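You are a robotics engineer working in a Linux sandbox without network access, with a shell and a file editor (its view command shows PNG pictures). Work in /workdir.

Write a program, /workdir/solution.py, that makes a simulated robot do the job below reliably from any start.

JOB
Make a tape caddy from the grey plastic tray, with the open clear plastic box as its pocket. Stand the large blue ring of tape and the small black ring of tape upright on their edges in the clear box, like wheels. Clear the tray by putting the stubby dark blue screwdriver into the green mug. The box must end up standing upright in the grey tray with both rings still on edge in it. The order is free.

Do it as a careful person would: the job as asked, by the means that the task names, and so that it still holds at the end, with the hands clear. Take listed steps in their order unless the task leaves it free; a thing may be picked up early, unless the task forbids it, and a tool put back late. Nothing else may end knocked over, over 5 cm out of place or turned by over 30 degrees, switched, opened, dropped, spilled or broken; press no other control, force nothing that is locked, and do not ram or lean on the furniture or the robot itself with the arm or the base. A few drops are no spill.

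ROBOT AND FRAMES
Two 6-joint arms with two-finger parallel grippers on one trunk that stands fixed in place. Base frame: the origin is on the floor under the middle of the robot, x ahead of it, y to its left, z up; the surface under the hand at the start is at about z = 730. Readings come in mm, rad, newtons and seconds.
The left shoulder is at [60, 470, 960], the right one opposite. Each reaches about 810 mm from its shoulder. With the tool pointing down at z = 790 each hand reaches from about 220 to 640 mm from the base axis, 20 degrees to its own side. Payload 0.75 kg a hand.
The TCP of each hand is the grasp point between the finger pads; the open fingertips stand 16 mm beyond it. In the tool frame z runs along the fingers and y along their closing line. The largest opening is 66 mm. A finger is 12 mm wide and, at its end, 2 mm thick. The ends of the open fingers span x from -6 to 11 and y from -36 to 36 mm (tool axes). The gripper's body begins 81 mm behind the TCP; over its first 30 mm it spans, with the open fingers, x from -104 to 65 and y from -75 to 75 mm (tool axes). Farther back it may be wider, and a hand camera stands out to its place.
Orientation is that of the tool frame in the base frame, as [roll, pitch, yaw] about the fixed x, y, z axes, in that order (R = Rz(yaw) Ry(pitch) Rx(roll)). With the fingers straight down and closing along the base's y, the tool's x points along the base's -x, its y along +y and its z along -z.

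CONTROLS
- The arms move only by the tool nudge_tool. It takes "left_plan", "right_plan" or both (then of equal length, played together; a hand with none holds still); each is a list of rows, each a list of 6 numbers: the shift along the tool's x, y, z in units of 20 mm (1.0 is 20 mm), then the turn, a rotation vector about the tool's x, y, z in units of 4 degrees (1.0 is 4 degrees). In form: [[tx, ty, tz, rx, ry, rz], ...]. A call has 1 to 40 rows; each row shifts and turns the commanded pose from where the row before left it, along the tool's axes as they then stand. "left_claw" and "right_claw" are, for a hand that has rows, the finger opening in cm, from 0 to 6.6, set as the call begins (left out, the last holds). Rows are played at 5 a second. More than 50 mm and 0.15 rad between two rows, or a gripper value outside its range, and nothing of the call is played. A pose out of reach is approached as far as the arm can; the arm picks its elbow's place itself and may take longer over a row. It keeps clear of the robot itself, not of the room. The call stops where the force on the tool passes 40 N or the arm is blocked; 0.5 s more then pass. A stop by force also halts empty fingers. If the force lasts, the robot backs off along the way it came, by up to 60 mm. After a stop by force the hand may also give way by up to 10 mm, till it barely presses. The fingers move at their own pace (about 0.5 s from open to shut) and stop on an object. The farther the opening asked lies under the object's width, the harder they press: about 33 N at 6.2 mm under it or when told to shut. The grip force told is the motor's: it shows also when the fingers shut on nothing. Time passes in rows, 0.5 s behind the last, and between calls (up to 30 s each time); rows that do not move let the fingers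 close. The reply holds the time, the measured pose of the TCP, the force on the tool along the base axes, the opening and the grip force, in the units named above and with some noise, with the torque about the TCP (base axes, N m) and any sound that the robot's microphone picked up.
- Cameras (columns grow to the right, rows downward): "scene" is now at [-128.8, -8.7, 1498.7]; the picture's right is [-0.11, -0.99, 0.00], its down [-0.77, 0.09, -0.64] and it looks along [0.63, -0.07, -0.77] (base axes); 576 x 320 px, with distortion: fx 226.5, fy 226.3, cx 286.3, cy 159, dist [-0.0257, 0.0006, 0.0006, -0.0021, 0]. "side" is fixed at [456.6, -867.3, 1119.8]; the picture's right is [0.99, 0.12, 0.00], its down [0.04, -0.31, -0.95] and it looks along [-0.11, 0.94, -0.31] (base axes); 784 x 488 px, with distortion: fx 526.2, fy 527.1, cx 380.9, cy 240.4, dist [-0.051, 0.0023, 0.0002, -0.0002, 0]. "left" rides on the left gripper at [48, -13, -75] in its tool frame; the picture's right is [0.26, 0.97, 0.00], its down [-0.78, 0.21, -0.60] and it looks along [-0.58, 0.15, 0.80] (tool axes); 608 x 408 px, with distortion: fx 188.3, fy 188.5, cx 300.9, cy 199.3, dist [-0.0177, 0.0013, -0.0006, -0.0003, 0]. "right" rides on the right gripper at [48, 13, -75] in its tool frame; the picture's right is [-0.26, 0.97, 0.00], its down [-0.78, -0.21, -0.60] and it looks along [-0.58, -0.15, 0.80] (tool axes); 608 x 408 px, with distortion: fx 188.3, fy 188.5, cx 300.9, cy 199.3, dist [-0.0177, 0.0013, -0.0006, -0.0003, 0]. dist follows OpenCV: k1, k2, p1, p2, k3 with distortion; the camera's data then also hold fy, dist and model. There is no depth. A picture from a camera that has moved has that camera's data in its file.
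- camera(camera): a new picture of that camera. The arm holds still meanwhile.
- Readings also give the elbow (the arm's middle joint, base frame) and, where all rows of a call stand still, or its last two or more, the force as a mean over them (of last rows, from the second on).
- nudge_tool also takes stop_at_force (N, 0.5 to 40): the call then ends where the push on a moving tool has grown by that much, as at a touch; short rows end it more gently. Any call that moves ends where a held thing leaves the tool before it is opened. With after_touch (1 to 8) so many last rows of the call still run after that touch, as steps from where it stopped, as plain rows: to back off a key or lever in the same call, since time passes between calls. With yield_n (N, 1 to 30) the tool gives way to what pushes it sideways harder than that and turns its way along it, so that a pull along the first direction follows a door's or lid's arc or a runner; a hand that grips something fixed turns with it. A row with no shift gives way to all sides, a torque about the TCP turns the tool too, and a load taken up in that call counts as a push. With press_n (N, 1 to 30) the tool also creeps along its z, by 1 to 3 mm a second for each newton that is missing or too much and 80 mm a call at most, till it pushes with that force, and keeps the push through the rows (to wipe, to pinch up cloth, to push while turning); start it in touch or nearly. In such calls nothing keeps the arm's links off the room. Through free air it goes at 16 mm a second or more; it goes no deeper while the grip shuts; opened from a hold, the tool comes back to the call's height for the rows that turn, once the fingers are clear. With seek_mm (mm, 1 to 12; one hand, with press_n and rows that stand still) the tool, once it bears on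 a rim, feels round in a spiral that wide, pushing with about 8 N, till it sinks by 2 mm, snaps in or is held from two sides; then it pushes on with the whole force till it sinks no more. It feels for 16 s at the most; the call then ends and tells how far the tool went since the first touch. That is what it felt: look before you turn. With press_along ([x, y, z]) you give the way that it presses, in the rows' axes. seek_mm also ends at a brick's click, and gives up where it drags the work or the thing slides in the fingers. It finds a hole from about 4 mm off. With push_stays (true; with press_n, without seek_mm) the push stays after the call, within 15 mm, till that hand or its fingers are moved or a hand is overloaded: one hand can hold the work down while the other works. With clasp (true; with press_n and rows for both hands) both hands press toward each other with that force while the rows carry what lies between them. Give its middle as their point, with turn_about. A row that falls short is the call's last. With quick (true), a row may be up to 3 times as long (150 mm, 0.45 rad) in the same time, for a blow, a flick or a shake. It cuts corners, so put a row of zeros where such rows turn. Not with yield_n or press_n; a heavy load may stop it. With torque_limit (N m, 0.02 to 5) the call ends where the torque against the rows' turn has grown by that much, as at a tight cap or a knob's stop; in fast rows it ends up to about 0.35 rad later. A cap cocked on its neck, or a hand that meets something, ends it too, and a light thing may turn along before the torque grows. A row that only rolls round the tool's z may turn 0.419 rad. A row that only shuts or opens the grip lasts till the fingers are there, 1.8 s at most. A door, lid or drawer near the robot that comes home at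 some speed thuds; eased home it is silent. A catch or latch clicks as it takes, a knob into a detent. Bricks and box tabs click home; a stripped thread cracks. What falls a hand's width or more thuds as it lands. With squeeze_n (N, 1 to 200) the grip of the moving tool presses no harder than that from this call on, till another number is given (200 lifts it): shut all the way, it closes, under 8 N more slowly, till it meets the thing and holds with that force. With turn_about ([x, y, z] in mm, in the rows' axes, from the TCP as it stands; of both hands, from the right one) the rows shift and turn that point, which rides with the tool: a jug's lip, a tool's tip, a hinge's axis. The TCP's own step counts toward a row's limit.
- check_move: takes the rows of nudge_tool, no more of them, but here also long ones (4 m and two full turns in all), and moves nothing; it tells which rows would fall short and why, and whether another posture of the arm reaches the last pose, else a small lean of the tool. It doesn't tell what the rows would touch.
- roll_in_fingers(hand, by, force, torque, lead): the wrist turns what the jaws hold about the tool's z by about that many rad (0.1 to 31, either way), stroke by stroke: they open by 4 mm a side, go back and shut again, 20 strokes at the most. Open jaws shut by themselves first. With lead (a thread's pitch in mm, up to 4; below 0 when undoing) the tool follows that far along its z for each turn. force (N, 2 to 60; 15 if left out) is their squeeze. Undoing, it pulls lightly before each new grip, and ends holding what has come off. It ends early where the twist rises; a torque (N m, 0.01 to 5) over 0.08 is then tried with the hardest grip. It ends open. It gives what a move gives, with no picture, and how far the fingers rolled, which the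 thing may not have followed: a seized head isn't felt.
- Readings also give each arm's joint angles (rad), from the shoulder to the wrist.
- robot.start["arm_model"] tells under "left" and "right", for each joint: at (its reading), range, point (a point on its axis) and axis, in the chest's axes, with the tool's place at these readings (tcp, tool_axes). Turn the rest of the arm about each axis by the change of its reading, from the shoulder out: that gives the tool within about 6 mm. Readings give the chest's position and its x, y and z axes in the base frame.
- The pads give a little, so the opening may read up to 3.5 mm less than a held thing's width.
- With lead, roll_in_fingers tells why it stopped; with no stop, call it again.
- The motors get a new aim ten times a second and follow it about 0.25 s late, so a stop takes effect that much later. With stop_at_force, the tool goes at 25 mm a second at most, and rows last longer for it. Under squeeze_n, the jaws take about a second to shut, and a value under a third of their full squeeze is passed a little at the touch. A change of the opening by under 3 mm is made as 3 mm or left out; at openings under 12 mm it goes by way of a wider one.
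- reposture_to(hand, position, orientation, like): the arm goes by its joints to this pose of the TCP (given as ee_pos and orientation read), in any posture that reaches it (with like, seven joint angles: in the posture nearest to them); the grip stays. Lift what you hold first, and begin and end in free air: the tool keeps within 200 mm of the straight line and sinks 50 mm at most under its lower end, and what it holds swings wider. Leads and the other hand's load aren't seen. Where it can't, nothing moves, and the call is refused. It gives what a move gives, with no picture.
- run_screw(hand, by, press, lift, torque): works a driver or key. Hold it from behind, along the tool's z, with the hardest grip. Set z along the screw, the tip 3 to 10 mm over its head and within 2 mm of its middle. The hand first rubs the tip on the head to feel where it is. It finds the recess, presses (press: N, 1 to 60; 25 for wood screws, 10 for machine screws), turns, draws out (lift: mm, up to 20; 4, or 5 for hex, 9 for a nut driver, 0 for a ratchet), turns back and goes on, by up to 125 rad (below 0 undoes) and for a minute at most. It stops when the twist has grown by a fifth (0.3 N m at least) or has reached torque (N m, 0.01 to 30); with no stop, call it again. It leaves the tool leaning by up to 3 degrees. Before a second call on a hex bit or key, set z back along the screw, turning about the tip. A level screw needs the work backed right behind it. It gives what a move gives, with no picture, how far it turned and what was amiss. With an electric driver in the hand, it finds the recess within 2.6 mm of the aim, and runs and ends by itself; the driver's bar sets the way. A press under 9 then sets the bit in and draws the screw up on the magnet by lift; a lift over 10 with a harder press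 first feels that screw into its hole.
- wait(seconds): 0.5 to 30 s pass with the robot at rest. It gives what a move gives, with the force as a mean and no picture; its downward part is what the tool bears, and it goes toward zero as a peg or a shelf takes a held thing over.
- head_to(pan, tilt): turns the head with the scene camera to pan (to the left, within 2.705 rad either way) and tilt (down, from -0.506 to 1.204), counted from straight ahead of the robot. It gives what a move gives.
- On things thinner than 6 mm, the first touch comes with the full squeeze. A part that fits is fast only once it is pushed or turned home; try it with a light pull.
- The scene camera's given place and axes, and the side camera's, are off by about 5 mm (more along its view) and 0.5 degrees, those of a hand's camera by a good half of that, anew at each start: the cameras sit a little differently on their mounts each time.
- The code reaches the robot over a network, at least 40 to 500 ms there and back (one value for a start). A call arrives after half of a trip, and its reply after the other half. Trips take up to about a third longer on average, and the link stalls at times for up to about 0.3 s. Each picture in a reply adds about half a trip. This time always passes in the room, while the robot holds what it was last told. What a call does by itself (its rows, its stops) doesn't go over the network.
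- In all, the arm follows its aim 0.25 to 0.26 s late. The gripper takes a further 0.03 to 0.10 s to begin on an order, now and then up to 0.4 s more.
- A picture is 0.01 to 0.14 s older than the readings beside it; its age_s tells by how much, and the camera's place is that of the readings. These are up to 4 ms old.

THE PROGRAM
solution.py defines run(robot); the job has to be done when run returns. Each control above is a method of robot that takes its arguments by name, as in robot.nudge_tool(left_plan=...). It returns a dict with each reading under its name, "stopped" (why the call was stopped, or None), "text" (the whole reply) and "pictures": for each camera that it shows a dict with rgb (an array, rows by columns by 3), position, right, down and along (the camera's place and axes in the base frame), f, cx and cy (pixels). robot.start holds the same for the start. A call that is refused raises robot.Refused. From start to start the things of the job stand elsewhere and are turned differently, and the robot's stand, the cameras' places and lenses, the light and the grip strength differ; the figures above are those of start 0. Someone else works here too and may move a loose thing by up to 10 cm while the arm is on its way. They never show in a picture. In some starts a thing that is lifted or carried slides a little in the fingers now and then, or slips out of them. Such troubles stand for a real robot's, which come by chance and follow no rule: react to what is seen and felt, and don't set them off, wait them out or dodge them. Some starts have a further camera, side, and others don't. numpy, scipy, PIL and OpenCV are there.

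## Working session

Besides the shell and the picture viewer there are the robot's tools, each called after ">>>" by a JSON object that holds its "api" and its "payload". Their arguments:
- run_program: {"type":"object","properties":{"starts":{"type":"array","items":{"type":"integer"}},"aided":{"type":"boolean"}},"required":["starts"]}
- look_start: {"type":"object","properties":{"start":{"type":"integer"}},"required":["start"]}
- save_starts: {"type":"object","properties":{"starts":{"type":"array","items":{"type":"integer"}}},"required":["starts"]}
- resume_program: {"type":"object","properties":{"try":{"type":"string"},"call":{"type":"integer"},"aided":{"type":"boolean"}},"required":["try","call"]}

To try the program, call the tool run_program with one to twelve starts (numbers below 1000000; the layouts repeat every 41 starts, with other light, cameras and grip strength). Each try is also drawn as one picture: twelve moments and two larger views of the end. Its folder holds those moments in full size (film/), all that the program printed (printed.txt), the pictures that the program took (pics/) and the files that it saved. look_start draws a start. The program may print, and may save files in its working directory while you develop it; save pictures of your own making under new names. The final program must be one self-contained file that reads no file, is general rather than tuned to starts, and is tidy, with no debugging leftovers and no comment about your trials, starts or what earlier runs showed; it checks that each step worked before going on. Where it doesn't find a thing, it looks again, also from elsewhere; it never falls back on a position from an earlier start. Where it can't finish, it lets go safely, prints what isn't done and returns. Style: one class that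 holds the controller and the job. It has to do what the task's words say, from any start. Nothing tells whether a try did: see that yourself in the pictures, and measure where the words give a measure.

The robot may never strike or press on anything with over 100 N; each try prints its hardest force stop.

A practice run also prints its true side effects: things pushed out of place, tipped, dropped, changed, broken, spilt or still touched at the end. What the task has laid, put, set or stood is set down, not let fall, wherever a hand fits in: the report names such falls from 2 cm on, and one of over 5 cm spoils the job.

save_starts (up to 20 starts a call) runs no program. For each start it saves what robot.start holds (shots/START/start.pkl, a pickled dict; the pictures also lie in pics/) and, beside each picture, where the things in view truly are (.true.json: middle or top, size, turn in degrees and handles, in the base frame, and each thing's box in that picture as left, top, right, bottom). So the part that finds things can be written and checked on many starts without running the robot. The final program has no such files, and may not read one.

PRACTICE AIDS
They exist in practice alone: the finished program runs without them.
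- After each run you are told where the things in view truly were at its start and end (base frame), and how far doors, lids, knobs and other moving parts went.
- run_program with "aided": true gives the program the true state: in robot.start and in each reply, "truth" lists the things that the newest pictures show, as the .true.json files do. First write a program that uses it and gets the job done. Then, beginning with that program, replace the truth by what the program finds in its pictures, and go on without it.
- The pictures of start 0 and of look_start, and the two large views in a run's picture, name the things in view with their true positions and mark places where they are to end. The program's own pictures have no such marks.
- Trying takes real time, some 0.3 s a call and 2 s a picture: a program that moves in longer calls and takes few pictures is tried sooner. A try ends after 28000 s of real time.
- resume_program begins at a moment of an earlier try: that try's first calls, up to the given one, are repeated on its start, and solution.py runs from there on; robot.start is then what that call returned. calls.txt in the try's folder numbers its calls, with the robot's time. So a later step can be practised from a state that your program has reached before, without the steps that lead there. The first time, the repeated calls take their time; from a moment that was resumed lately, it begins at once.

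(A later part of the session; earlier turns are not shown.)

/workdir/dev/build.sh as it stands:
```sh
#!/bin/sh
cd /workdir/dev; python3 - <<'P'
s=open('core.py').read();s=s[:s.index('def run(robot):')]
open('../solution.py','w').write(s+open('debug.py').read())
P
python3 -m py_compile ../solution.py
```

```bash
cd /workdir; sed -n 720,1100p dev/core.py; cat dev/debug.py; cat build.sh
```

```text
        spare = room[self.cells(spots[:, :3, 3])] - radius
        keep = (spare > 0) & ~self.within(self.tray, spots[:, :3, 3])
        return spots[keep], 2 * np.maximum(0, 1 - spare[keep] / 45) ** 2

    # ---------------------------------------------------------------- moving

    @staticmethod
    def lag(hand, joints, way):
        """How far each joint trails its command through weight and friction, moving this way."""
        pitch = joints[1] + joints[2]
        elbow = 3.41 * np.sin(pitch) + 0.63 * (np.sin(pitch) * np.cos(joints[4])
                                               + np.cos(pitch) * np.sin(joints[4]) * np.cos(joints[3]))
        load = np.array([0, elbow + 5.9 * np.sin(joints[1]), elbow, 0, 0, 0])
        friction = np.array([0.13, 0, 0, 0.15, 0.25, 0.25]) + np.abs(load) * [0, 0.16, 0.13, 0, 0, 0]
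        return (way * friction - load * [0, 0.1, 0.03, 0, 0, 0]) * DEGREE + np.where(way > 0, *hand.bias)

    def play(self, hand, poses, opening=None):
        """Commands the tool through these poses."""
        steps = untwist(inv(np.array([hand.command, *poses[:-1]])) @ np.array(poses))
        rows = np.c_[steps[:, 3:] / 20, steps[:, :3] / (4 * DEGREE)].tolist()
        for first in range(0, len(rows), 40):
            order = {hand.name + "_plan": rows[first:first + 40]}
            if opening is not None:
                order[hand.name + "_claw"] = float(np.clip(opening / 10, 0, 6.6))
            self.reading = self.robot.nudge_tool(**order)
            hand.command = poses[:first + 40][-1]
            if self.reading["stopped"]:
                hand.command = self.read_pose(hand)
                raise Failed(f"the {hand.name} arm stopped: {self.reading['stopped']}")

    def follow(self, hand, path, opening=None, learn=True):
        """Takes the joints along a path, commanding ahead of their lag so that they keep to it."""
        previous = self.joints(hand)
        lead, way = self.inverse(hand, hand.command) - previous, np.zeros(6)
        commands = [previous + lead]
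        for joints in path:
            change = np.clip((joints - previous) / (0.06 * DEGREE), -1, 1)
            way += (np.sign(change) - way) * np.abs(change)
            lead += (self.lag(hand, joints, np.sign(change)) - lead) * np.abs(change)
            step = untwist(inv(self.forward(hand, commands[-1])) @ self.forward(hand, joints + lead))
            pieces = int(max(norm(step[:3]) / 0.14, norm(step[3:]) / 47)) + 1
            commands += list(np.linspace(commands[-1], joints + lead, pieces + 1)[1:])
            previous = joints
        self.play(hand, self.forward(hand, np.array(commands[1:] + commands[-1:])), opening)
        if learn:
            miss = np.clip(path[-1] - self.joints(hand), -0.6 * DEGREE, 0.6 * DEGREE)
            hand.bias = np.clip(hand.bias + 0.7 * miss * [way > 0.8, way < -0.8], -1.2 * DEGREE, 1.2 * DEGREE)

    @staticmethod
    def eased(motion, speed):
        """Fractions of a motion, one for each row, that start and end gently."""
        count = int(1.5 * max(norm(motion[3:]) / speed, norm(motion[:3]) / (speed * 0.004))) + 1
        return (1 - np.cos(np.pi * np.arange(1, count + 1) / count))[:, None] / 2

    def line(self, hand, start, goal, speed):
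        motion = untwist(inv(start) @ goal)
        return self.joints_for(hand, start @ twist(self.eased(motion, speed) * motion))

    def glide(self, hand, *goals, speed=12, opening=None, within=None, learn=True):
        """Moves the tool in straight lines, then corrects it until it is within so many mm."""
        for attempt in range(4):
            ends = [self.tool(hand), *(goals[-1:] if attempt else goals)]
            path = np.vstack([self.line(hand, a, b, speed) for a, b in zip(ends, ends[1:])])
            if np.abs(np.diff(np.vstack([self.joints(hand), path]), axis=0)).max() > 0.6:
                raise Failed(f"the {hand.name} arm cannot go straight there")
            self.follow(hand, path, opening, learn)
            miss = untwist(inv(goals[-1]) @ self.tool(hand))
            if within is None or norm(miss * [40, 40, 40, 0.7, 1, 0.7]) < within:
                break
        return norm(miss[3:])

    def travel(self, hand, goal, opening=None):
        """Goes to a pose by the lowest way that keeps the hand and its load clear of everything."""
        points = np.vstack([hand.body, finger_points(max(self.width(hand), opening or 0))]
                           + ([apply(inv(hand.grip), hand.held.body[::3])] if hand.held else []))
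        heights, start = self.heights(190), self.tool(hand)
        lifts = np.array([(a, b) for a in (0, 25, 55, 90, 140, 200) for b in (0, 25, 55, 90, 140, 200)])
        ends = np.stack([frame(z=lifts[:, 0]) @ start, frame(z=lifts[:, 1]) @ goal], 1)
        joints = self.joints_for(hand, ends)
        sweeps = self.true_pose(hand, np.linspace(joints[:, 0], joints[:, 1], 30, axis=1))
        gaps = self.clearance(heights, apply(sweeps, points)).min(1)
        awkward = np.maximum(0, np.maximum(JOINT_LOW - joints, joints - JOINT_HIGH)).max(2)
        jump = np.abs(joints - [self.joints(hand), self.joints_for(hand, goal)]).max(2) > 1
        best = np.argmin(lifts.sum(1) + 25 * np.maximum(0, 18 - gaps) + 8000 * (awkward + jump).sum(1))
        speed = 24 if hand.held else 36
        (first, last), (a, b) = ends[best], joints[best]
        steps = untwist(inv(sweeps[best, :-1]) @ sweeps[best, 1:])
        length = np.r_[0, 0, norm(steps[:, :3], axis=1).sum(), 0, 0, norm(steps[:, 3:], axis=1).sum()]
        path = [self.line(hand, start, first, speed)] * int(lifts[best, 0] > 0)
        path += [a + self.eased(length, speed) * (b - a)]
        path += [self.line(hand, last, goal, speed)] * int(lifts[best, 1] > 0)
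        self.follow(hand, np.vstack(path), opening)

    def park(self, *hands):
        for hand in hands:
            home = frame(280, hand.shoulder[1] - 30, 1080, pitch=180)
            if norm(self.tool(hand)[:3, 3] - home[:3, 3]) > 80:
                self.travel(hand, home, opening=66)

    def set_fingers(self, hand, opening):
        self.play(hand, [hand.command] * 4, opening)

    # ---------------------------------------------------------------- picking and placing

    def attitude(self, thing):
        """The way of resting that a thing is in, and the turn after which that repeats."""
        return min(thing.rests, key=lambda rest: abs(abs(rest[0][2, 2]) - abs(thing.pose[2, 2])))

    def variants(self, thing):
        """All poses of a resting thing that differ only by its symmetry."""
        rest, period = self.attitude(thing)
        ahead = thing.pose[:3, 0 if abs(rest[2, 2]) > 0.5 else 2]
        headings = np.arange(0, 360, period or 10) + (period > 0) * np.arctan2(ahead[1], ahead[0]) / DEGREE
        return frame(*thing.pose[:2, 3], self.support(thing, thing.pose[:3, 3]), headings) @ rest

    def pick_cost(self, hand, thing, recipe, poses):
        tools = poses[:, None] @ recipe.grips
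        stops = [tools, tools @ frame(z=-80), frame(z=30) @ tools] + ([tools @ recipe.entry] if recipe.slides else [])
        return sum(self.strain(hand, stop, recipe.opening, thing) * share
                   for stop, share in zip(stops, (1, 0.3, 0.1, 0.5))) + recipe.grip_cost

    def place_cost(self, hand, thing, recipe, grips):
        tools = recipe.places[:, None] @ grips
        return (self.strain(hand, tools, recipe.release, recipe.holder or thing) + recipe.place_cost[:, None]
                + 0.3 * self.strain(hand, frame(z=recipe.lift) @ tools, recipe.release, thing))

    def choose(self, thing, recipe):
        """The hand, grip and ends of a transfer that leave the most room."""
        poses, plans = self.variants(thing), []
        for hand in recipe.hands:
            picks = self.pick_cost(hand, thing, recipe, poses)
            picks += 0.1 * np.abs(self.joints_for(hand, poses[:, None] @ recipe.grips) - self.joints(hand)).max(-1)
            total = picks.min(0) + self.place_cost(hand, thing, recipe, recipe.grips).min(0)
            k = np.argmin(total)
            plans.append(Record(hand=hand, grip=recipe.grips[k], cost=total[k] + 0.5 * len(plans),
                                tool=poses[np.argmin(picks[:, k])] @ recipe.grips[k]))
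        plan = min(plans, key=lambda plan: plan.cost)
        if not np.isfinite(plan.cost):
            raise Failed(f"there is no way to move the {thing.name}")
        return plan

    def pick(self, thing, recipe):
        """Comes up to a thing, looking at it again from afar and from close by, and grips it."""
        plan = self.choose(thing, recipe)
        hand, tool = plan.hand, plan.tool
        self.park(*[other for other in self.hands if other is not hand])
        self.travel(hand, tool @ frame(z=-95), opening=66)
        for gap in (40, 0):
            before, thing.mark = thing.pose, None
            if not self.look(hand, thing) and gap:
                self.seek(thing)
                raise Failed(f"the {thing.name} was not where it had been")
            tools = self.variants(thing) @ plan.grip
            shifts = norm(untwist(inv(tool) @ tools) * [100, 100, 100, 1, 1, 1], axis=1)
            if shifts.min() > 25 or abs(abs(before[2, 2]) - abs(thing.pose[2, 2])) > 0.5:
                self.glide(hand, frame(z=gap or 50) @ self.tool(hand), speed=25)
                raise Failed(f"the {thing.name} has moved")
            tool = tools[np.argmin(shifts)]
            if gap:
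                self.glide(hand, tool @ recipe.entry @ frame(z=-gap), within=2, speed=18)
        self.glide(hand, tool @ recipe.entry @ frame(z=-22), opening=recipe.opening, within=1.5)
        miss = self.glide(hand, *([tool @ recipe.entry] if recipe.slides else []), tool, speed=8, learn=False)
        if miss > 7:
            self.glide(hand, self.tool(hand) @ frame(z=-60))
            raise Failed(f"something is in the way of the {thing.name}")
        self.set_fingers(hand, 0)
        if not recipe.widths[0] <= self.width(hand) <= recipe.widths[1]:
            self.set_fingers(hand, recipe.opening)
            self.glide(hand, self.tool(hand) @ frame(z=-70))
            raise Failed(f"the grip missed the {thing.name}")
        hand.held, thing.carried, thing.mark = thing, True, None
        hand.grip = plan.grip @ frame(*(untwist(inv(tool) @ self.tool(hand))[3:] * [1, 0, 1]))
        self.glide(hand, frame(z=recipe.rise) @ self.tool(hand))
        self.look(hand)
        return hand

    def place(self, hand, make_recipe):
        """Carries the held thing over its place, aims again from there, sets it down and lets go."""
        thing, tool = hand.held, None
        for attempt in range(5):
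            recipe = make_recipe()
            tools = recipe.places @ hand.grip
            cost = self.place_cost(hand, thing, recipe, hand.grip[None])[:, 0]
            if tool is not None:
                cost += norm(untwist(inv(tool) @ tools) * [100, 100, 100, 1, 1, 1], axis=1) / 30
            if not np.isfinite(cost.min()):
                raise Failed(f"there is no way to set the {thing.name} down")
            tool, earlier = tools[np.argmin(cost)], tool
            if earlier is not None and norm(untwist(inv(tool) @ earlier) * [100, 100, 100, 1, 1, 1]) < 15:
                break
            self.travel(hand, frame(z=recipe.lift) @ tool)
            self.look(hand)
        for height in recipe.stops:
            if self.glide(hand, frame(z=height) @ tool, within=1.2, speed=10) > 6:
                self.glide(hand, frame(z=recipe.lift) @ tool)
                raise Failed(f"something is in the way of the {thing.name}")
        self.glide(hand, frame(z=-2) @ tool, speed=4, learn=False)
        self.release(hand, recipe.release)
        self.glide(hand, recipe.retreat(self.tool(hand)), speed=10)

    def release(self, hand, opening):
        thing = hand.held
        thing.pose = self.settled(thing, self.tool(hand) @ inv(hand.grip))
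        hand.held, thing.carried = None, False
        self.set_fingers(hand, opening)

    def transfer(self, thing, make_recipe):
        hand = self.pick(thing, make_recipe())
        self.place(hand, make_recipe)
        return hand

    # ---------------------------------------------------------------- the job

    def recipe(self, rest, grips, **details):
        """How to move a thing: grips are given by the pads' pose over the spot that it rests on."""
        defaults = dict(hands=[self.right], grip_cost=0, opening=66, release=66, slides=False, entry=frame(),
                        rise=30, lift=30, stops=(7,), holder=None, retreat=lambda tool: frame(z=50) @ tool)
        recipe = Record(grips=inv(rest) @ grips @ frame(*-PAD), **{**defaults, **details})
        if "places" in details and "place_cost" not in details:
            recipe.place_cost = np.zeros(len(recipe.places))
        return recipe

    def table_places(self, thing, radius, rest, hand, sequel):
        """Poses on the open table, rated by room, by the way there, and by the grip that is to follow."""
        spots, cramped = self.open_spots(thing, radius)
        cramped += norm(spots[:, :2, 3] - thing.pose[:2, 3], axis=1) / 600
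        reach = [norm(spots[:, :2, 3] - each.shoulder[:2], axis=1) for each in (self.right, hand)]
        keep = np.argsort(cramped + np.maximum(0, np.max(reach, 0) - 600) / 40)[:50]
        places = (spots[keep, None] @ frame(yaw=np.arange(0, 360, 15)) @ rest).reshape(-1, 4, 4)
        cost = np.repeat(cramped[keep], 24) + 0.6 * self.pick_cost(hand, thing, sequel, places).min(1)
        return dict(places=places[np.isfinite(cost)], place_cost=cost[np.isfinite(cost)])

    def driver_to_table(self):
        rest = self.driver.rests[0][0]
        tilts = np.array([-38, -28, -15, 0, 15, 28, 36, 42])
        return self.recipe(rest, frames(x=[26], z=[15], yaw=[0, 180], pitch=180 - tilts), opening=58, release=58,
                           widths=(24, 40), rise=45, retreat=lambda tool: tool @ frame(z=-80),
                           **self.table_places(self.driver, 55, rest, self.left, self.driver_to_mug()))

    def driver_to_mug(self):
        leans = frames(yaw=np.arange(0, 360, 15), pitch=180 - np.array([10, 18, 26]))
        return self.recipe(self.driver.rests[0][0], frames(x=[-22], z=[16], yaw=[180], pitch=[205, 210, 215]),
                           hands=[self.left], opening=40, release=20, widths=(1, 10), holder=self.mug,
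                           places=frame(*self.mug.pose[:2, 3], TABLE + 31) @ leans @ frame(z=-28),
                           lift=110, stops=(60, 10), retreat=lambda tool: frame(z=70) @ tool)

    def box_to_tray(self):
        tilts = np.array([-34, -26, -18, -8, 8, 18, 26, 34])
        walls = frames(x=[-25, 0, 25], y=[-37.5], z=[47])[:, None] @ frames(yaw=[0, 180], pitch=180 - tilts)
        spots = self.variants(self.tray)[:, None] @ frames(x=[-6, 0, 6], z=[4], yaw=[-5, 0, 5])
        places = spots.reshape(-1, 4, 4)
        askew = np.tile([0.2, 0, 0.2], 6) + norm(places[:, :2, 3] - self.right.shoulder[:2], axis=1) / 100
        return self.recipe(frame(), walls.reshape(-1, 4, 4), opening=36, release=24, widths=(-1, 12), places=places,
                           grip_cost=np.repeat([0.3, 0, 0.3], 16), place_cost=askew - askew.min(), lift=50,
                           stops=(40, 8), retreat=lambda tool: frame(z=20) @ tool @ frame(z=-70))

    def ring_on_edge(self, ring):
        flat, upright = (rest for rest, _ in ring.rests)
        places = self.table_places(ring, ring.radius + 8, upright, self.right, self.ring_to_box(ring))
        if ring is self.black:
            return self.recipe(flat, frames(z=[13], yaw=[180], pitch=[210, 214]), widths=(56, 64), slides=True,
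                               entry=frame(pitch=-212) @ frame(x=28) @ frame(pitch=212), hands=self.hands, **places)
        return self.recipe(flat, frames(y=[-47, 47], z=[14], yaw=[180], pitch=[206, 212]), opening=42, release=40,
                           widths=(13, 23), hands=self.hands, retreat=lambda tool: tool @ frame(z=-60), **places)

    def ring_to_box(self, ring):
        upright = ring.rests[1][0]
        sides = [-15.5, 15.5]
        if ring is self.blue:
            beside = (inv(self.box.pose) @ self.black.pose)[1, 3]
            sides = [(beside - np.sign(beside) * (self.black.width / 2 + 29)) / 2]
        places = self.variants(self.box)[0] @ frames(y=sides, z=[4], yaw=[-90, 90]) @ upright
        tilts = np.array([-32, -24, -12, 0, 12, 24, 32])
        grips = frames(z=[2 * ring.radius - 8], yaw=[-90, 90], pitch=180 - tilts)
        return self.recipe(upright, grips, grip_cost=np.tile(np.abs(tilts + 24) / 60, 2), places=places,
                           release=ring.width + (9 if ring is self.black else 20), holder=self.box,
                           widths=(ring.width - 5, ring.width + 3), lift=80, stops=(68, 35, 6))

    def is_upright(self, ring):
        return abs(ring.pose[2, 2]) < 0.5

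    def box_in_tray(self):
        return self.within(self.tray, apply(self.box.pose, self.box.body)[self.box.body[:, 2] < 10], 3).all()

    def pocketed(self, ring):
        return self.is_upright(ring) and self.within(self.box, ring.pose[:3, 3])

    def inspect(self, hand, thing):
        """Makes sure where a thing has come to rest."""
        if not self.look(hand, thing):
            self.seek(thing)

    def step(self):
        """Does the next thing that the job needs, and tells whether there was any."""
        for thing in self.things:
            if thing.pose is None and not (thing is self.driver and self.stowed):
                self.seek(thing)
        if not self.stowed:
            if np.isfinite(self.pick_cost(self.left, self.driver, self.driver_to_mug(), self.variants(self.driver)).min()):
                self.transfer(self.driver, self.driver_to_mug)
                self.stowed, self.driver.pose = True, None
                self.visit(self.left, self.mug.pose[:3, 3] + [0, 0, 90])
            else:
                self.inspect(self.transfer(self.driver, self.driver_to_table), self.driver)
            return True
        if not self.box_in_tray():
            self.inspect(self.transfer(self.box, self.box_to_tray), self.box)
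            return True
        for ring in (self.black, self.blue):
            if not self.pocketed(ring):
                way = self.ring_to_box if self.is_upright(ring) else self.ring_on_edge
                hand = self.transfer(ring, lambda: way(ring))
                self.glide(hand, self.tool(hand) @ frame(z=-40), speed=25, opening=66)
                self.inspect(hand, ring)
                return True
        return False

    def run(self):
        self.survey()
        for _ in range(10):
            try:
                if not self.step():
                    break
            except Failed as failure:
                print(failure)
                if any(hand.held for hand in self.hands):
                    return
        self.park(*self.hands)


def run(robot):
    Caddy(robot).run()


import pickle, time, traceback, os
np.set_printoptions(linewidth=200, suppress=True, precision=1)
NAMES={'tray':'ball tray','blue ring':'masking tape','black ring':'insulating tape','mug':'mug','screwdriver':'stubby screwdriver','box':'spares box'}
class Tap:
    def __init__(s, robot): s.robot=robot; s.start=robot.start; s.Refused=robot.Refused; s.log=[('start',{},robot.start)]; s.truth={}; s.keep(robot.start)
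    def keep(s,r):
        for t in r.get('truth') or []:
            for k,n in NAMES.items():
                if t['name']==n and ('top' in t)==(k=='tray'): s.truth[k]=t
    def __getattr__(s, name):
        def call(**k):
            r=getattr(s.robot,name)(**k); s.keep(r); s.last=r
            s.log.append((name,k,{**r,'pictures':{c:{**p,'rgb':cv2.imencode('.png',p['rgb'])[1]} for c,p in r['pictures'].items()}})); return r
        return call
class Debug(Caddy):
    def __init__(s, robot):
        s.out=open('log.txt','w'); s.items=[]; s.txt=''; s.t0=time.process_time(); super().__init__(robot)
    def say(s,*a): print('%3d'%(len(s.robot.log)-1),*a,file=s.out,flush=True)
    def desc(s,T): return '%s az%.0f tilt%.0f xz%.1f'%(T[:3,3],np.degrees(np.arctan2(T[1,2],T[0,2])),np.degrees(np.arccos(np.clip(-T[2,2],-1,1))),T[2,0])
    def note(s,v,th,m):
        old=th.mark; super().note(v,th,m); s.txt+=' %s%s %.2f/%.1f'%(th.name[:3],'*' if th.mark is not old else '',m.quality,m.seen); s.items.append((th.edges,inv(v.pose)@m.pose,(255,0,255)))
    def search(s,v,th,c,span):
        m=super().search(v,th,c,span); s.txt+=' [%s?%d %.2f/%.1f]'%(th.name[:3],span[0],m.quality,m.seen); return m
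    def fit_resting(s,v,th,p):
        m=super().fit_resting(v,th,p)
        if p is th.pose and m.seen>.3 and m.quality<=th.sure+.1: s.txt+=' (%s %.2f/%.1f)'%(th.name[:3],m.quality,m.seen); s.items.append((th.edges,inv(v.pose)@m.pose,(255,128,0)))
        return m
    def fit(s,*a):
        m=super().fit(*a); s.fits.append(m); return m
    def take(s,hand=None):
        s.fits=[]; s.view=super().take(hand); return s.view
    def check_grip(s,v):
        old=v.hand.grip
        try: super().check_grip(v)
        finally:
            m=max(s.fits,key=lambda m:m.score); d=untwist(inv(old@frame(*PAD))@v.hand.grip@frame(*PAD))
            s.txt+=' HELD %.2f/%.1f n%d rot%s sh%s w%.1f'%(m.quality,m.seen,len(s.fits),-d[:3]/DEGREE,-d[3:],v.width)
            if m.quality: s.items.append((v.hand.held.edges,inv(v.pose)@m.pose,(0,255,0)))
    def look(s,hand=None,*w):
        s.txt=''; s.items=[]; s.view=None
        try: return super().look(hand,*w)
        finally:
            v=s.view; s.say('look',hand.name[0] if hand else 's',[t.name[:3] for t in w],s.txt)
            for th in list(w)[:1]+([hand.held] if hand and hand.held else []):
                t=s.robot.truth.get(th.name)
                if th.pose is not None and t: s.say('     est',th.pose[:3,3],'z-axis',np.degrees(np.arctan2(th.pose[1,2],th.pose[0,2])).round(1),np.degrees(np.arccos(np.clip(th.pose[2,2],-1,1))).round(1),'x-yaw',np.degrees(np.arctan2(th.pose[1,0],th.pose[0,0])).round(1),'| true',t.get('centre',t.get('top')),t.get('yaw'),t.get('tilt'),t.get('foot_top_z'))
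            if v is not None:
                p=list(s.robot.last['pictures'].values())[0]; im=cv2.undistort(p['rgb'],v.lens,np.array(p['dist']))
                for e,pose,col in s.items:
                    l=s.trace(v,e,(v.pose@pose)[None])
                    for u in l.place[l.shown]: cv2.circle(im,tuple(np.round(u*16).astype(int)),12,col,-1,cv2.LINE_AA,4)
                n=len(s.robot.log)-1; cv2.putText(im,str(n),(5,400),0,.7,(255,255,0),2); cv2.imwrite('o%03d.jpg'%n,im[...,::-1])
    def glide(s,hand,*g,**k):
        n=len(s.robot.log); r=super().glide(hand,*g,**k); T=s.tool(hand); d=untwist(inv(g[-1])@T)
        s.say('  glide',hand.name[0],s.desc(g[-1]),'err',T[:3,3]-g[-1][:3,3],d[:3]/DEGREE,'n%d'%(len(s.robot.log)-n),'F',np.array(s.reading[hand.name+'_force']),'w',s.width(hand)); return r
    def travel(s,hand,g,**k):
        n=len(s.robot.log); super().travel(hand,g,**k); T=s.tool(hand)
        s.say('  travel',hand.name[0],s.desc(g),'err',T[:3,3]-g[:3,3],'q',np.degrees(s.joints(hand)).round().astype(int),'rows',sum(len(c[1].get(hand.name+'_plan',[])) for c in s.robot.log[n:]),'w',s.width(hand))
    def set_fingers(s,hand,o,*a,**k):
        super().set_fingers(hand,o,*a,**k); s.say('  fingers',o,s.width(hand),s.tool(hand)[:3,3])
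    def choose(s,th,r):
        p=super().choose(th,r); s.say('PLAN',th.name,p.hand.name,'cost %.2f'%p.cost,s.desc(p.tool),'cpu %.0f'%(time.process_time()-s.t0)); return p
    def step(s):
        try: return super().step()
        except Failed as f: s.say('FAILED',f); raise
    def survey(s):
        super().survey(); cv2.imwrite('map.png',cv2.applyColorMap(np.clip((s.heights()-TABLE)*2,0,255).astype(np.uint8)[::-1,::-1].repeat(3,0).repeat(3,1),cv2.COLORMAP_TURBO))
def run(robot):
    tap=Tap(robot); job=Debug(tap)
    try: job.run()
    except Exception: job.say(traceback.format_exc()); print(traceback.format_exc()[-400:])
    for h in job.hands: e=job.errors[h.slots]; job.say(h.name,np.degrees(e[:6]),e[6:9],e[12:],'bias',(h.bias/DEGREE).round(2).tolist())
    job.say('cpu %.0f'%(time.process_time()-job.t0),'clock',job.reading.get('clock'))
    pickle.dump(tap.log,open('log.pkl','wb'))cat: build.sh: No such file or directory
```

```bash
cd /workdir; cat dev/build.sh; ls runs/007_start0 runs/007_start0/film; cat runs/007_start0/log.txt; cat runs/007_start0/calls.txt | cut -c1-200; cat runs/007_start0/printed.txt
```

```text
#!/bin/sh
cd /workdir/dev; python3 - <<'P'
s=open('core.py').read();s=s[:s.index('def run(robot):')]
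open('../solution.py','w').write(s+open('debug.py').read())
P
python3 -m py_compile ../solution.py
runs/007_start0:
calls.txt
film
film.png
log.pkl
log.txt
map.png
o004.jpg
o006.jpg
o008.jpg
o010.jpg
o012.jpg
o015.jpg
o017.jpg
o019.jpg
o021.jpg
o023.jpg
o025.jpg
o028.jpg
o030.jpg
o032.jpg
pics
printed.txt
solution.py

runs/007_start0/film:
00_0s.png
01_10s.png
02_31s.png
03_42s.png
04_47s.png
05_63s.png
06_69s.png
07_80s.png
08_85s.png
09_107s.png
10_114s.png
11_120s.png
  1   travel r [ 280. -500. 1080.] az0 tilt0 xz-0.0 err [ 1.3  0.4 -2.3] q [ -8 -14 100   1  94  -8] rows 14 w 66.1
  2   travel l [ 280.  440. 1080.] az0 tilt0 xz-0.0 err [ 0.   1.3 -1. ] q [ -6 -15 100  -1  94  -7] rows 20 w 66.1
  4 look s ['tra', 'blu', 'bla', 'mug', 'scr', 'box']  [tra?300 1.00/1.0] tra* 1.00/1.0 [blu?300 1.00/1.0] blu* 1.00/1.0 [bla?300 0.72/1.0] bla* 0.72/1.0 [mug?300 0.68/1.0] mug* 0.68/1.0 [scr?300 0.95/1.0] scr* 0.95/1.0 [box?300 0.88/1.0] box* 0.88/1.0
  4      est [ 608.3 -205.9  730. ] z-axis 70.8 0.0 x-yaw -0.5 | true [610.0, -200.0, 734.0] -90.0 None None
  5   travel l [456.8 200.7 894.5] az60 tilt30 xz0.5 err [ 1.4 -1.6  5.6] q [-46  45  65  29  80  66] rows 31 w 66.1
  6 look l ['mug']  blu 1.00/0.8 mug 0.87/1.0
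  6      est [503.5 286.2 730. ] z-axis 141.8 0.0 x-yaw 2.4 | true [494.0, 270.0, 777.0] -113.0 0 [730.0, 825.0]
  7   travel l [352.9  20.6 907. ] az-80 tilt30 xz-0.5 err [0.6 0.9 1.6] q [-52  35  81 -22  39  44] rows 17 w 66.1
  8 look l ['blu']  tra 1.00/0.4 blu 1.00/1.0 (bla 0.56/1.0) box 0.66/0.4
  8      est [370.6 -74.6 742.5] z-axis 75.3 0.0 x-yaw -5.7 | true [373.0, -71.0, 742.0] -7.0 0 [730.0, 755.0]
  9   travel l [411.8 253.1 894.6] az20 tilt30 xz0.5 err [-0.3 -2.8  1. ] q [-44  22 103  38  46  93] rows 23 w 66.1
 10 look l ['mug']  mug 0.76/1.0 scr 0.80/0.8
 10      est [500.9 281.9 730. ] z-axis 134.7 0.1 x-yaw 3.2 | true [494.0, 270.0, 777.0] -113.0 0 [730.0, 825.0]
 11   travel l [417.7   5.7 907. ] az-120 tilt30 xz-0.5 err [-1.3 -0.8 -0.1] q [-43  58  40 -30  77  86] rows 17 w 66.1
 12 look l ['blu']  tra 0.98/0.7 blu 1.00/1.0 scr 0.79/1.0 (box 0.45/1.0)
 12      est [368.3 -76.7 742.5] z-axis 109.5 0.1 x-yaw -6.8 | true [373.0, -71.0, 742.0] -7.0 0 [730.0, 755.0]
 13   travel l [ 280.  440. 1080.] az0 tilt0 xz-0.0 err [ 2.5  2.6 -4.4] q [ -6 -14 100   0  94  -4] rows 28 w 66.1
 14   travel r [ 342.  -256.3  913.5] az180 tilt15 xz0.3 err [0.  0.6 2.3] q [33 24 92  8 77 30] rows 15 w 66.1
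 15 look r ['box']  tra 0.72/0.8 blu 1.00/0.5 bla 0.98/1.0 scr 0.71/1.0 box 0.55/1.0
 15      est [ 293.  -253.2  730. ] z-axis -47.2 0.0 x-yaw 57.4 | true [298.0, -250.0, 760.0] 57.0 0 [730.0, 791.0]
 16   travel r [ 509.3 -203.4  894.6] az0 tilt30 xz-0.5 err [ 1.5  1.3 -0.6] q [ 38  36  83 -31  40  55] rows 12 w 66.1
 17 look r ['tra']  tra 0.94/0.7 bla 0.98/1.0 scr 0.77/1.0
 17      est [ 608.3 -201.   729.9] z-axis -170.9 0.2 x-yaw 0.3 | true [610.0, -200.0, 734.0] -90.0 None None
 18   travel r [ 549.6 -426.7  904.1] az120 tilt30 xz0.5 err [-0.3  5.1 -3.9] q [-3 55 47 21 96 54] rows 21 w 66.1
 19 look r ['bla']  tra 0.81/0.5 bla 1.00/1.0 (scr 0.38/0.3) box 0.55/0.4
 19      est [ 500.2 -343.1  739.6] z-axis -110.6 0.0 x-yaw -2.5 | true [502.0, -343.0, 739.0] -41.0 0 [730.0, 749.0]
 20   travel r [349.8 -37.7 887.5] az-60 tilt15 xz-0.3 err [-0.9 -2.7 -4.2] q [ 62  57  44 -17  88 122] rows 20 w 66.1
 21 look r ['blu']  blu 1.00/1.0 (bla 0.57/1.0) box 0.74/0.4
 21      est [368.6 -70.8 742.6] z-axis -166.8 0.0 x-yaw -6.6 | true [373.0, -71.0, 742.0] -7.0 0 [730.0, 755.0]
 22   travel r [ 569.2 -265.3  859.8] az60 tilt30 xz0.5 err [1.5 2.6 2. ] q [ 16  45  74  27  43 115] rows 18 w 66.1
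 23 look r ['tra']  tra 0.93/0.7 blu 0.85/0.9 bla 0.99/1.0 scr 0.79/1.0
 23      est [ 608.1 -200.1  729.9] z-axis 162.3 0.2 x-yaw 0.4 | true [610.0, -200.0, 734.0] -90.0 None None
 24   travel r [ 270.6 -294.4  913.5] az60 tilt15 xz0.3 err [-1.4  0.1 -0.7] q [ 37  -4 127   5  44 151] rows 15 w 66.1
 25 look r ['box']  bla 1.00/0.6 box 0.66/0.9
 25      est [ 294.8 -251.3  730. ] z-axis 21.6 0.0 x-yaw 57.4 | true [298.0, -250.0, 760.0] 57.0 0 [730.0, 791.0]
 27   travel r [349.9 -37.3 887.5] az-60 tilt15 xz0.3 err [ 1.2 -0.7  2.2] q [ 62  57  42 -17  89 -57] rows 55 w 66.1
 28 look r ['blu']  blu 1.00/1.0
 28      est [369.2 -70.6 742.7] z-axis 179.6 0.1 x-yaw -6.9 | true [373.0, -71.0, 742.0] -7.0 0 [730.0, 755.0]
 28 PLAN screwdriver right cost 1.76 [ 632.3 -199.9  757.5] az-1 tilt28 xz-0.5 cpu 19
 29   travel r [ 587.7 -199.3  841.4] az-1 tilt28 xz-0.5 err [1.7 0.6 1.6] q [ 33  54  61 -26  43  47] rows 29 w 66.1
 30 look r ['scr']  tra 0.97/0.5 scr* 0.75/1.0
 30      est [ 606.6 -199.8  750.5] z-axis -1.5 90.0 x-yaw -41.1 | true [610.0, -200.0, 750.0] 180.0 0 [734.0, 767.0]
 31   glide r [ 612.7 -200.   792.8] az-1 tilt28 xz-0.5 err [-0.5  1.7  0.6] [-0.2  0.2  0.2] n1 F [-17.5 -11.2   3.9] w 66.1
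 32 look r ['scr']  tra 0.98/0.4 scr* 0.68/0.9
 32      est [ 606.4 -199.8  750.5] z-axis -1.9 90.0 x-yaw 49.9 | true [610.0, -200.0, 750.0] 180.0 0 [734.0, 767.0]
 34   glide r [ 620.9 -200.2  776.9] az-2 tilt28 xz-0.5 err [ 0.3 -0.7  0.8] [0.1 0.  0.3] n2 F [ 3.5  0.8 -1.7] w 58.1
 35   glide r [ 631.3 -200.6  757.5] az-2 tilt28 xz-0.5 err [-2.8  1.  -1.7] [-0.   0.5 -0.3] n1 F [-19.9 -10.9   5.4] w 58.1
 36   fingers 0 33.9 [ 628.9 -199.5  755.7]
 37 FAILED the right arm stopped: stopped in row 6 (right hand): the held thing left the tool; the commanded pose is now the measured one
 37 right [-1.  -0.4  0.1  4.1  0.2  0. ] [-0.9 -5.8  1.2] [0.9 0.6 2.9] bias [[0.01, -0.59, 0.48, -0.27, -0.48, 0.47], [0.06, -0.3, 0.96, -0.92, -0.19, 0.15]]
 37 left [-0.2 -0.3  0.2 -0.3  0.  -2.7] [-0.6  3.8  0.1] [-2.   0.4  1. ] bias [[-0.6, -0.04, -0.23, 0.88, 0.09, -0.4], [-0.16, 0.06, 0.42, 0.06, 0.19, -0.53]]
 37 cpu 19 clock 120.0
1 3.6 s nudge_tool
2 8.5 s nudge_tool
3 9.9 s head_to
4 10.2 s camera
5 31.1 s nudge_tool
6 31.4 s camera
7 36.1 s nudge_tool
8 36.5 s camera
9 42.4 s nudge_tool
10 42.7 s camera
11 47.5 s nudge_tool
12 47.8 s camera
13 54.8 s nudge_tool
14 58.7 s nudge_tool
15 59.0 s camera
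16 62.8 s nudge_tool
17 63.2 s camera
18 68.9 s nudge_tool
19 69.2 s camera
20 74.7 s nudge_tool
21 75.1 s camera
22 80.2 s nudge_tool
23 80.5 s camera
24 85.1 s nudge_tool
25 85.5 s camera
26 95.1 s nudge_tool
27 99.0 s nudge_tool
28 99.3 s camera
29 107.4 s nudge_tool
30 107.7 s camera
31 110.1 s nudge_tool
32 110.5 s camera
33 112.4 s nudge_tool
34 113.7 s nudge_tool
35 115.8 s nudge_tool
36 117.6 s nudge_tool
37 120.0 s nudge_tool
the right arm stopped: stopped in row 6 (right hand): the held thing left the tool; the commanded pose is now the measured one
```

View /workdir/start0/pics/000_scene.png

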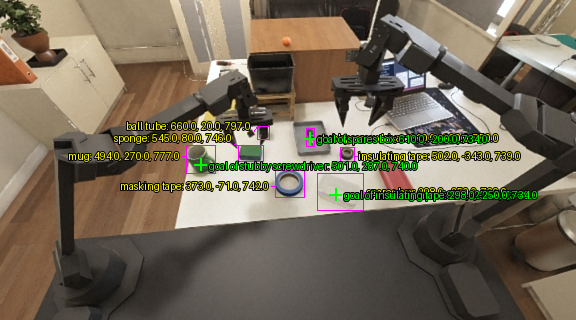

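View /workdir/runs/007_start0/film.png

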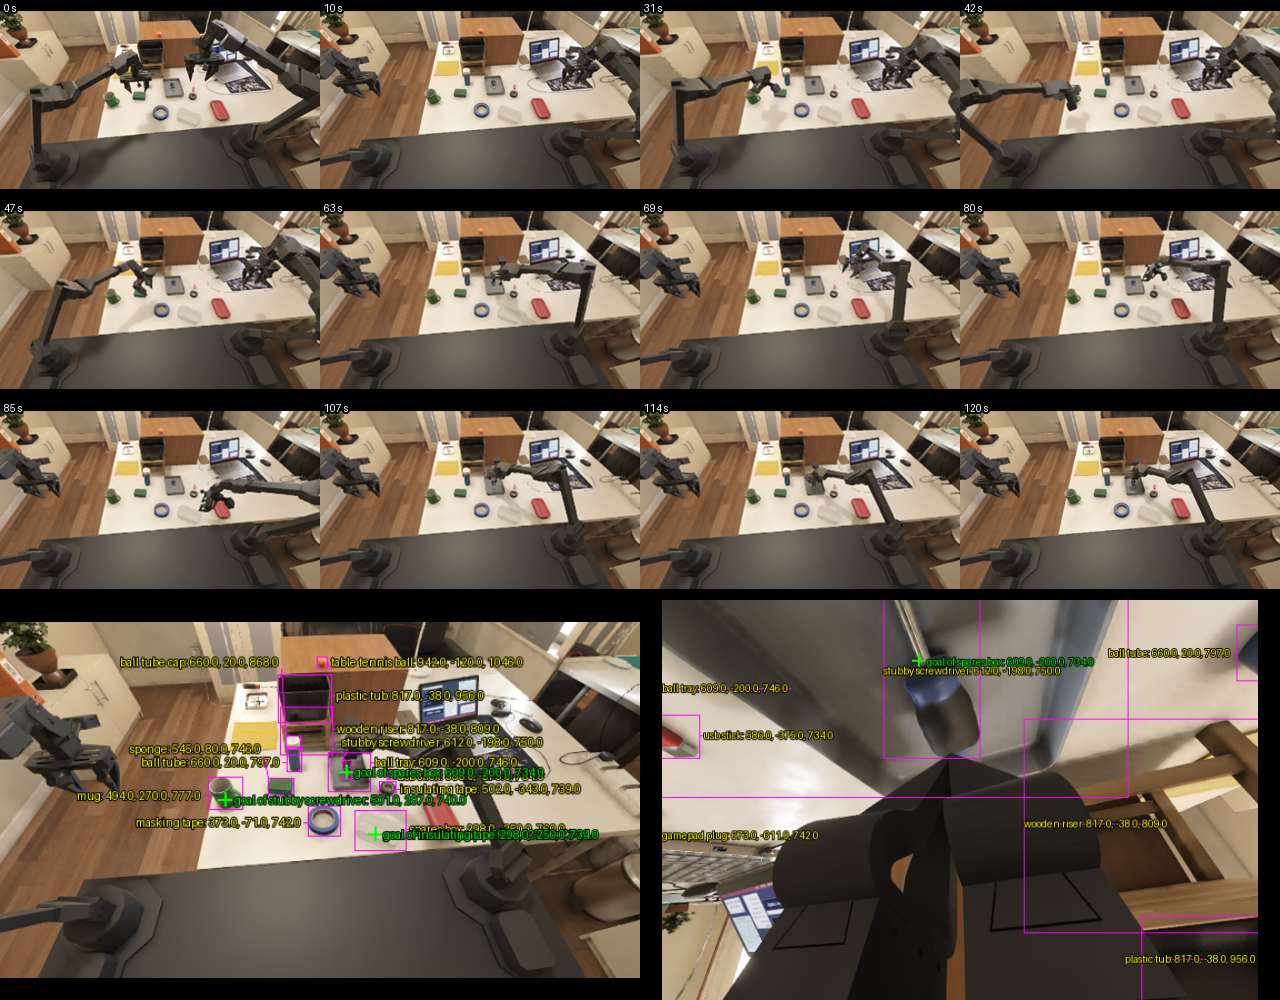

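View /workdir/runs/007_start0/o032.jpg

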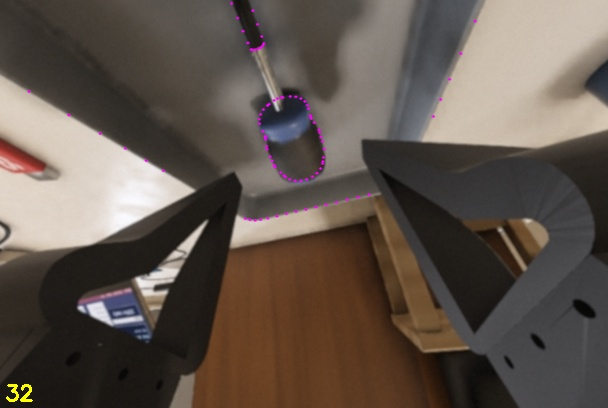

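```bash
cd /workdir; python3 - <<'P'
import pickle,numpy as np
L=pickle.load(open('runs/007_start0/log.pkl','rb'))
for i in (35,36,37):
    print(i,L[i][0],{k:(np.round(v,2).tolist() if k.endswith('plan') else v) for k,v in L[i][1].items()}); print(L[i][2]['text'][:1200])
P
```

```text
35 nudge_tool {'right_plan': [[0.21, -0.04, 0.44, 0.01, 0.14, -0.12], [0.06, 0.05, 0.29, -0.07, 0.06, 0.09], [0.03, 0.02, 0.35, -0.01, -0.0, -0.02], [0.02, 0.02, 0.28, -0.01, -0.0, -0.02], [0.01, 0.01, 0.11, -0.0, -0.0, -0.01], [0.0, -0.0, -0.0, -0.0, 0.0, 0.0]]}
clock: 115.8
left_ee_pos: [280.1, 446.5, 1075.5]
left_orientation: [-3.14, -0.005, 3.107]
left_force: [2.6, -0.2, -1.1]
left_ft_torque: [0.0, 0.03, 0.0]
left_width: 66.1
left_finger_force: 0.0
left_joint angles: [0.103, -0.45, 0.0, 1.957, 0.003, 1.641, 0.068]
left_elbow: [-16.0, 478.0, 1256.1]
right_ee_pos: [630.2, -189.5, 754.9]
right_orientation: [-3.077, 0.511, -3.086]
right_force: [-19.9, -10.9, 5.4]
right_ft_torque: [-0.1, 0.04, -0.02]
right_width: 58.1
right_finger_force: 0.1
right_joint angles: [0.548, 1.018, 0.0, 1.031, -0.452, 0.716, 0.796]
right_elbow: [305.0, -321.1, 1067.0]
right joints allow a turn about the tool's z of: [2.269, -3.84]
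chest position: [-0.3, -0.0, 960.1]
chest axes: [[1.0, 0.0, 0.0], [0.0, 1.0, 0.0], [0.0, 0.0, 1.0]]
head pan, tilt: [-0.099, 0.901]
36 nudge_tool {'right_plan': [[0.0, -0.0, -0.0, -0.0, 0.0, 0.0], [0.0, -0.0, -0.0, -0.0, 0.0, 0.0], [0.0, -0.0, -0.0, -0.0, 0.0, 0.0], [0.0, -0.0, -0.0, -0.0, 0.0, 0.0]], 'right_claw': 0.0}
clock: 117.6
left_ee_pos: [280.1, 446.5, 1075.6]
left_orientation: [-3.14, -0.005, 3.107]
left_force: [1.5, 0.3, 0.2]
left_mean force: [1.87, -0.23, 0.1]
left_ft_torque: [-0.01, -0.04, -0.05]
left_width: 66.1
left_finger_force: 0.2
left_joint angles: [0.103, -0.45, 0.0, 1.957, 0.003, 1.641, 0.068]
left_elbow: [-16.0, 478.0, 1256.1]
right_ee_pos: [630.6, -189.5, 754.8]
right_orientation: [-3.082, 0.51, -3.091]
right_force: [-16.1, -10.3, 4.6]
right_mean force: [-18.35, -10.3, 6.03]
right_ft_torque: [-0.19, 0.15, -0.08]
right_width: 33.9
right_finger_force: 32.9
right_joint angles: [0.546, 1.018, 0.0, 1.03, -0.447, 0.714, 0.794]
right_elbow: [305.0, -321.1, 1067.0]
right joints allow a turn about the tool's z of: [2.269, -3.84]
chest position: [-0.3, -0.0, 960.1]
chest axes: [[1.0, 0.0, 0.0], [0.0, 1.0, 0.0], [0.0, 0.0, 1.0]]
head pan, tilt: [-0.099, 0.901]
37 nudge_tool {'right_plan': [[-0.81, 0.07, -1.09, -0.22, -0.29, 0.17], [-0.2, -0.03, -0.36, 0.01, -0.0, 0.01], [-0.28, -0.04, -0.49, 0.02, -0.0, 0.01], [-0.28, -0.04, -0.49, 0.02, -0.0, 0.01], [-0.34, 0.01, -0.42, -0.03, -0.09, 0.04], [-0.08, -0.01, -0.13, 0.0, -0.0, 0.0], [-0.0, 0.0, 0.0, 0.0, -0.0, -0.0]]}
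clock: 120.0
left_ee_pos: [280.1, 446.5, 1075.6]
left_orientation: [-3.14, -0.005, 3.107]
left_force: [2.8, 0.5, 3.2]
left_ft_torque: [0.0, 0.22, 0.0]
left_width: 66.1
left_finger_force: 0.1
left_joint angles: [0.103, -0.45, 0.0, 1.957, 0.003, 1.641, 0.068]
left_elbow: [-16.0, 478.0, 1256.1]
right_ee_pos: [631.9, -189.3, 800.1]
right_orientation: [-3.091, 0.51, -3.094]
right_force: [3.0, 1.6, 1.3]
right_ft_torque: [-0.15, 0.26, -0.14]
right_width: 0.0
right_finger_force: 25.1
right_joint angles: [0.543, 0.937, 0.0, 1.03, -0.403, 0.784, 0.74]
right_elbow: [296.9, -327.0, 1090.1]
right joints allow a turn about the tool's z of: [2.269, -3.665]
chest position: [-0.3, -0.0, 960.1]
chest axes: [[1.0, 0.0, 0.0], [0.0, 1.0, 0.0], [0.0, 0.0, 1.0]]
head pan, tilt: [-0.099, 0.901]
stopped in row 6 (right hand): the held thing left the tool; the commanded pose is now the measured one
```

```bash
cd /workdir; cat > solution.py <<'P'
import numpy as np, os, time
from scipy.spatial.transform import Rotation
def run(robot):
    out=open('log.txt','w')
    def show(tag,r):
        t=[t for t in r.get('truth') or [] if 'screwdriver' in t['name']]
        print(tag,r.get('right_ee_pos'),r.get('right_width'),r.get('right_finger_force'),r['stopped'],t[0] if t else None,file=out,flush=True)
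    print(os.getcwd(),os.path.exists('/workdir/runs/007_start0/log.pkl'),file=out)
    r=robot.camera(camera='right'); show('pic',r)
    r=robot.nudge_tool(right_plan=[[0]*6]*4,right_claw=0.0); show('shut',r)
    R=Rotation.from_euler('xyz',r['right_orientation']).as_matrix()
    r=robot.camera(camera='right'); show('pic',r)
    for dz in (20,8,8,8,10,10):
        d=R.T@np.array([0,0,dz])/20/2
        r=robot.nudge_tool(right_plan=[[*d,0,0,0]]*2); show('lift',r)
        r=robot.camera(camera='right'); show('pic',r)
P
```

```text
(no output)
```

>>> {"api": "resume_program", "payload": {"try": "007_start0", "call": 35, "aided": true}}

```text
start 0: the program ran to its end; ended at 130 s after 15 calls; force stops 0; side effects: stubby screwdriver is still touched; picture: runs/008_start0/film.png
truly, at the start (base frame, mm): masking tape middle [373.0, -71.0, 742.0], turned -7.0 degrees; spares box top [298.0, -250.0, 734.0], turned 57.0 degrees; insulating tape middle [502.0, -343.0, 739.0], turned -41.0 degrees; stubby screwdriver middle [610.0, -200.0, 750.0], turned 180.0 degrees; mug middle [494.0, 270.0, 777.0], turned -113.0 degrees; spares box middle [298.0, -250.0, 760.0], turned 57.0 degrees; ball tray top [610.0, -200.0, 734.0], turned -90.0 degrees; sponge middle [545.0, 80.0, 746.0]; ball tube cap middle [660.0, 20.0, 868.0], turned 180.0 degrees; ball tube middle [660.0, 20.0, 797.0], turned 180.0 degrees
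truly, at the end (base frame, mm): masking tape middle [373.0, -71.0, 742.0], turned -7.0 degrees; spares box top [298.0, -250.0, 734.0], turned 57.0 degrees; insulating tape middle [502.0, -343.0, 739.0], turned -41.0 degrees; stubby screwdriver middle [606.0, -202.0, 776.0], turned -179.0 degrees; mug middle [494.0, 270.0, 777.0], turned -113.0 degrees; spares box middle [298.0, -250.0, 760.0], turned 57.0 degrees; ball tray top [606.0, -202.0, 734.0], turned -90.0 degrees; ball tray middle [606.0, -202.0, 746.0], turned -90.0 degrees; usb stick middle [586.0, -375.0, 734.0], turned -110.0 degrees; ball tube middle [660.0, 20.0, 797.0], turned 180.0 degrees; ball tube cap middle [660.0, 20.0, 868.0], turned 180.0 degrees; wooden riser middle [817.0, -38.0, 809.0], turned 180.0 degrees; plastic tub middle [817.0, -38.0, 956.0], turned 180.0 degrees; sponge middle [545.0, 80.0, 746.0]; lid middle [350.0, -500.0, 748.0], turned 180.0 degrees; gamepad plug middle [673.0, -611.0, 742.0], turned 13.0 degrees
truly, parts that move: space bar slides from 0 (shut) to 1 (open) mm: -0 at the start, -0 to -0 on the way, -0 at the end
```

```bash
cd /workdir; ls runs; cut -c1-330 runs/008*/log.txt; ls runs/008*/pics
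```

```text
003_start0
004_start0
004_start1
004_start3
004_start8
005_start7
006_start0
007_start0
008_start0
/workdir/runs/008_start0 True
pic None None None None {'name': 'stubby screwdriver', 'centre': [610.0, -200.0, 750.0], 'size': [95.0, 36.0, 33.0], 'yaw': 180.0, 'tilt': 0, 'foot_top_z': [734.0, 767.0], 'handles': [[636.0, -200.0, 750.0]]}
shut [630.6, -189.6, 754.9] 33.9 32.9 None {'name': 'stubby screwdriver', 'centre': [610.0, -200.0, 751.0], 'size': [95.0, 36.0, 33.0], 'yaw': -180.0, 'tilt': 0, 'foot_top_z': [734.0, 767.0], 'handles': [[636.0, -200.0, 750.0]]}
pic None None None None {'name': 'stubby screwdriver', 'centre': [610.0, -200.0, 751.0], 'size': [95.0, 36.0, 33.0], 'yaw': -180.0, 'tilt': 0, 'foot_top_z': [734.0, 767.0], 'handles': [[636.0, -200.0, 750.0]]}
lift [627.7, -191.5, 754.6] 33.9 32.6 None {'name': 'stubby screwdriver', 'centre': [607.0, -202.0, 751.0], 'size': [95.0, 36.0, 33.0], 'yaw': -180.0, 'tilt': 1, 'foot_top_z': [733.0, 768.0], 'handles': [[633.0, -202.0, 750.0]]}
pic None None None None {'name': 'stubby screwdriver', 'centre': [607.0, -202.0, 751.0], 'size': [95.0, 36.0, 33.0], 'yaw': -180.0, 'tilt': 1, 'foot_top_z': [733.0, 769.0], 'handles': [[633.0, -202.0, 750.0]]}
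lift [626.4, -192.5, 756.4] 33.9 33.0 None {'name': 'stubby screwdriver', 'centre': [606.0, -203.0, 753.0], 'size': [95.0, 36.0, 33.0], 'yaw': -180.0, 'tilt': 2, 'foot_top_z': [735.0, 771.0], 'handles': [[632.0, -203.0, 751.0]]}
pic None None None None {'name': 'stubby screwdriver', 'centre': [605.0, -203.0, 753.0], 'size': [95.0, 36.0, 33.0], 'yaw': -180.0, 'tilt': 2, 'foot_top_z': [734.0, 771.0], 'handles': [[631.0, -203.0, 751.0]]}
lift [627.2, -192.3, 766.1] 35.0 0.0 None {'name': 'stubby screwdriver', 'centre': [608.0, -203.0, 751.0], 'size': [95.0, 36.0, 33.0], 'yaw': -179.0, 'tilt': 8, 'foot_top_z': [732.0, 770.0], 'handles': [[634.0, -202.0, 750.0]]}
pic None None None None {'name': 'stubby screwdriver', 'centre': [607.0, -202.0, 751.0], 'size': [95.0, 36.0, 33.0], 'yaw': -179.0, 'tilt': 9, 'foot_top_z': [732.0, 770.0], 'handles': [[633.0, -202.0, 750.0]]}
lift [626.9, -192.5, 773.4] 33.2 32.8 None {'name': 'stubby screwdriver', 'centre': [607.0, -202.0, 758.0], 'size': [95.0, 36.0, 33.0], 'yaw': -179.0, 'tilt': 9, 'foot_top_z': [739.0, 777.0], 'handles': [[633.0, -202.0, 757.0]]}
pic None None None None {'name': 'stubby screwdriver', 'centre': [607.0, -202.0, 758.0], 'size': [95.0, 36.0, 33.0], 'yaw': -179.0, 'tilt': 9, 'foot_top_z': [739.0, 777.0], 'handles': [[633.0, -202.0, 757.0]]}
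lift [626.1, -193.2, 781.3] 33.2 32.5 None {'name': 'stubby screwdriver', 'centre': [606.0, -203.0, 766.0], 'size': [95.0, 36.0, 33.0], 'yaw': -179.0, 'tilt': 9, 'foot_top_z': [747.0, 785.0], 'handles': [[632.0, -202.0, 765.0]]}
pic None None None None {'name': 'stubby screwdriver', 'centre': [606.0, -203.0, 766.0], 'size': [95.0, 36.0, 33.0], 'yaw': -179.0, 'tilt': 9, 'foot_top_z': [747.0, 785.0], 'handles': [[632.0, -202.0, 766.0]]}
lift [626.2, -192.8, 791.8] 33.2 32.9 None {'name': 'stubby screwdriver', 'centre': [606.0, -202.0, 776.0], 'size': [95.0, 36.0, 33.0], 'yaw': -179.0, 'tilt': 9, 'foot_top_z': [757.0, 795.0], 'handles': [[632.0, -202.0, 776.0]]}
pic None None None None {'name': 'stubby screwdriver', 'centre': [606.0, -202.0, 776.0], 'size': [95.0, 36.0, 33.0], 'yaw': -179.0, 'tilt': 9, 'foot_top_z': [757.0, 795.0], 'handles': [[632.0, -202.0, 776.0]]}
051_right.json
051_right.png
053_right.json
053_right.png
056_right.json
056_right.png
058_right.json
058_right.png
060_right.json
060_right.png
062_right.json
062_right.png
065_right.json
065_right.png
067_right.json
067_right.png
```

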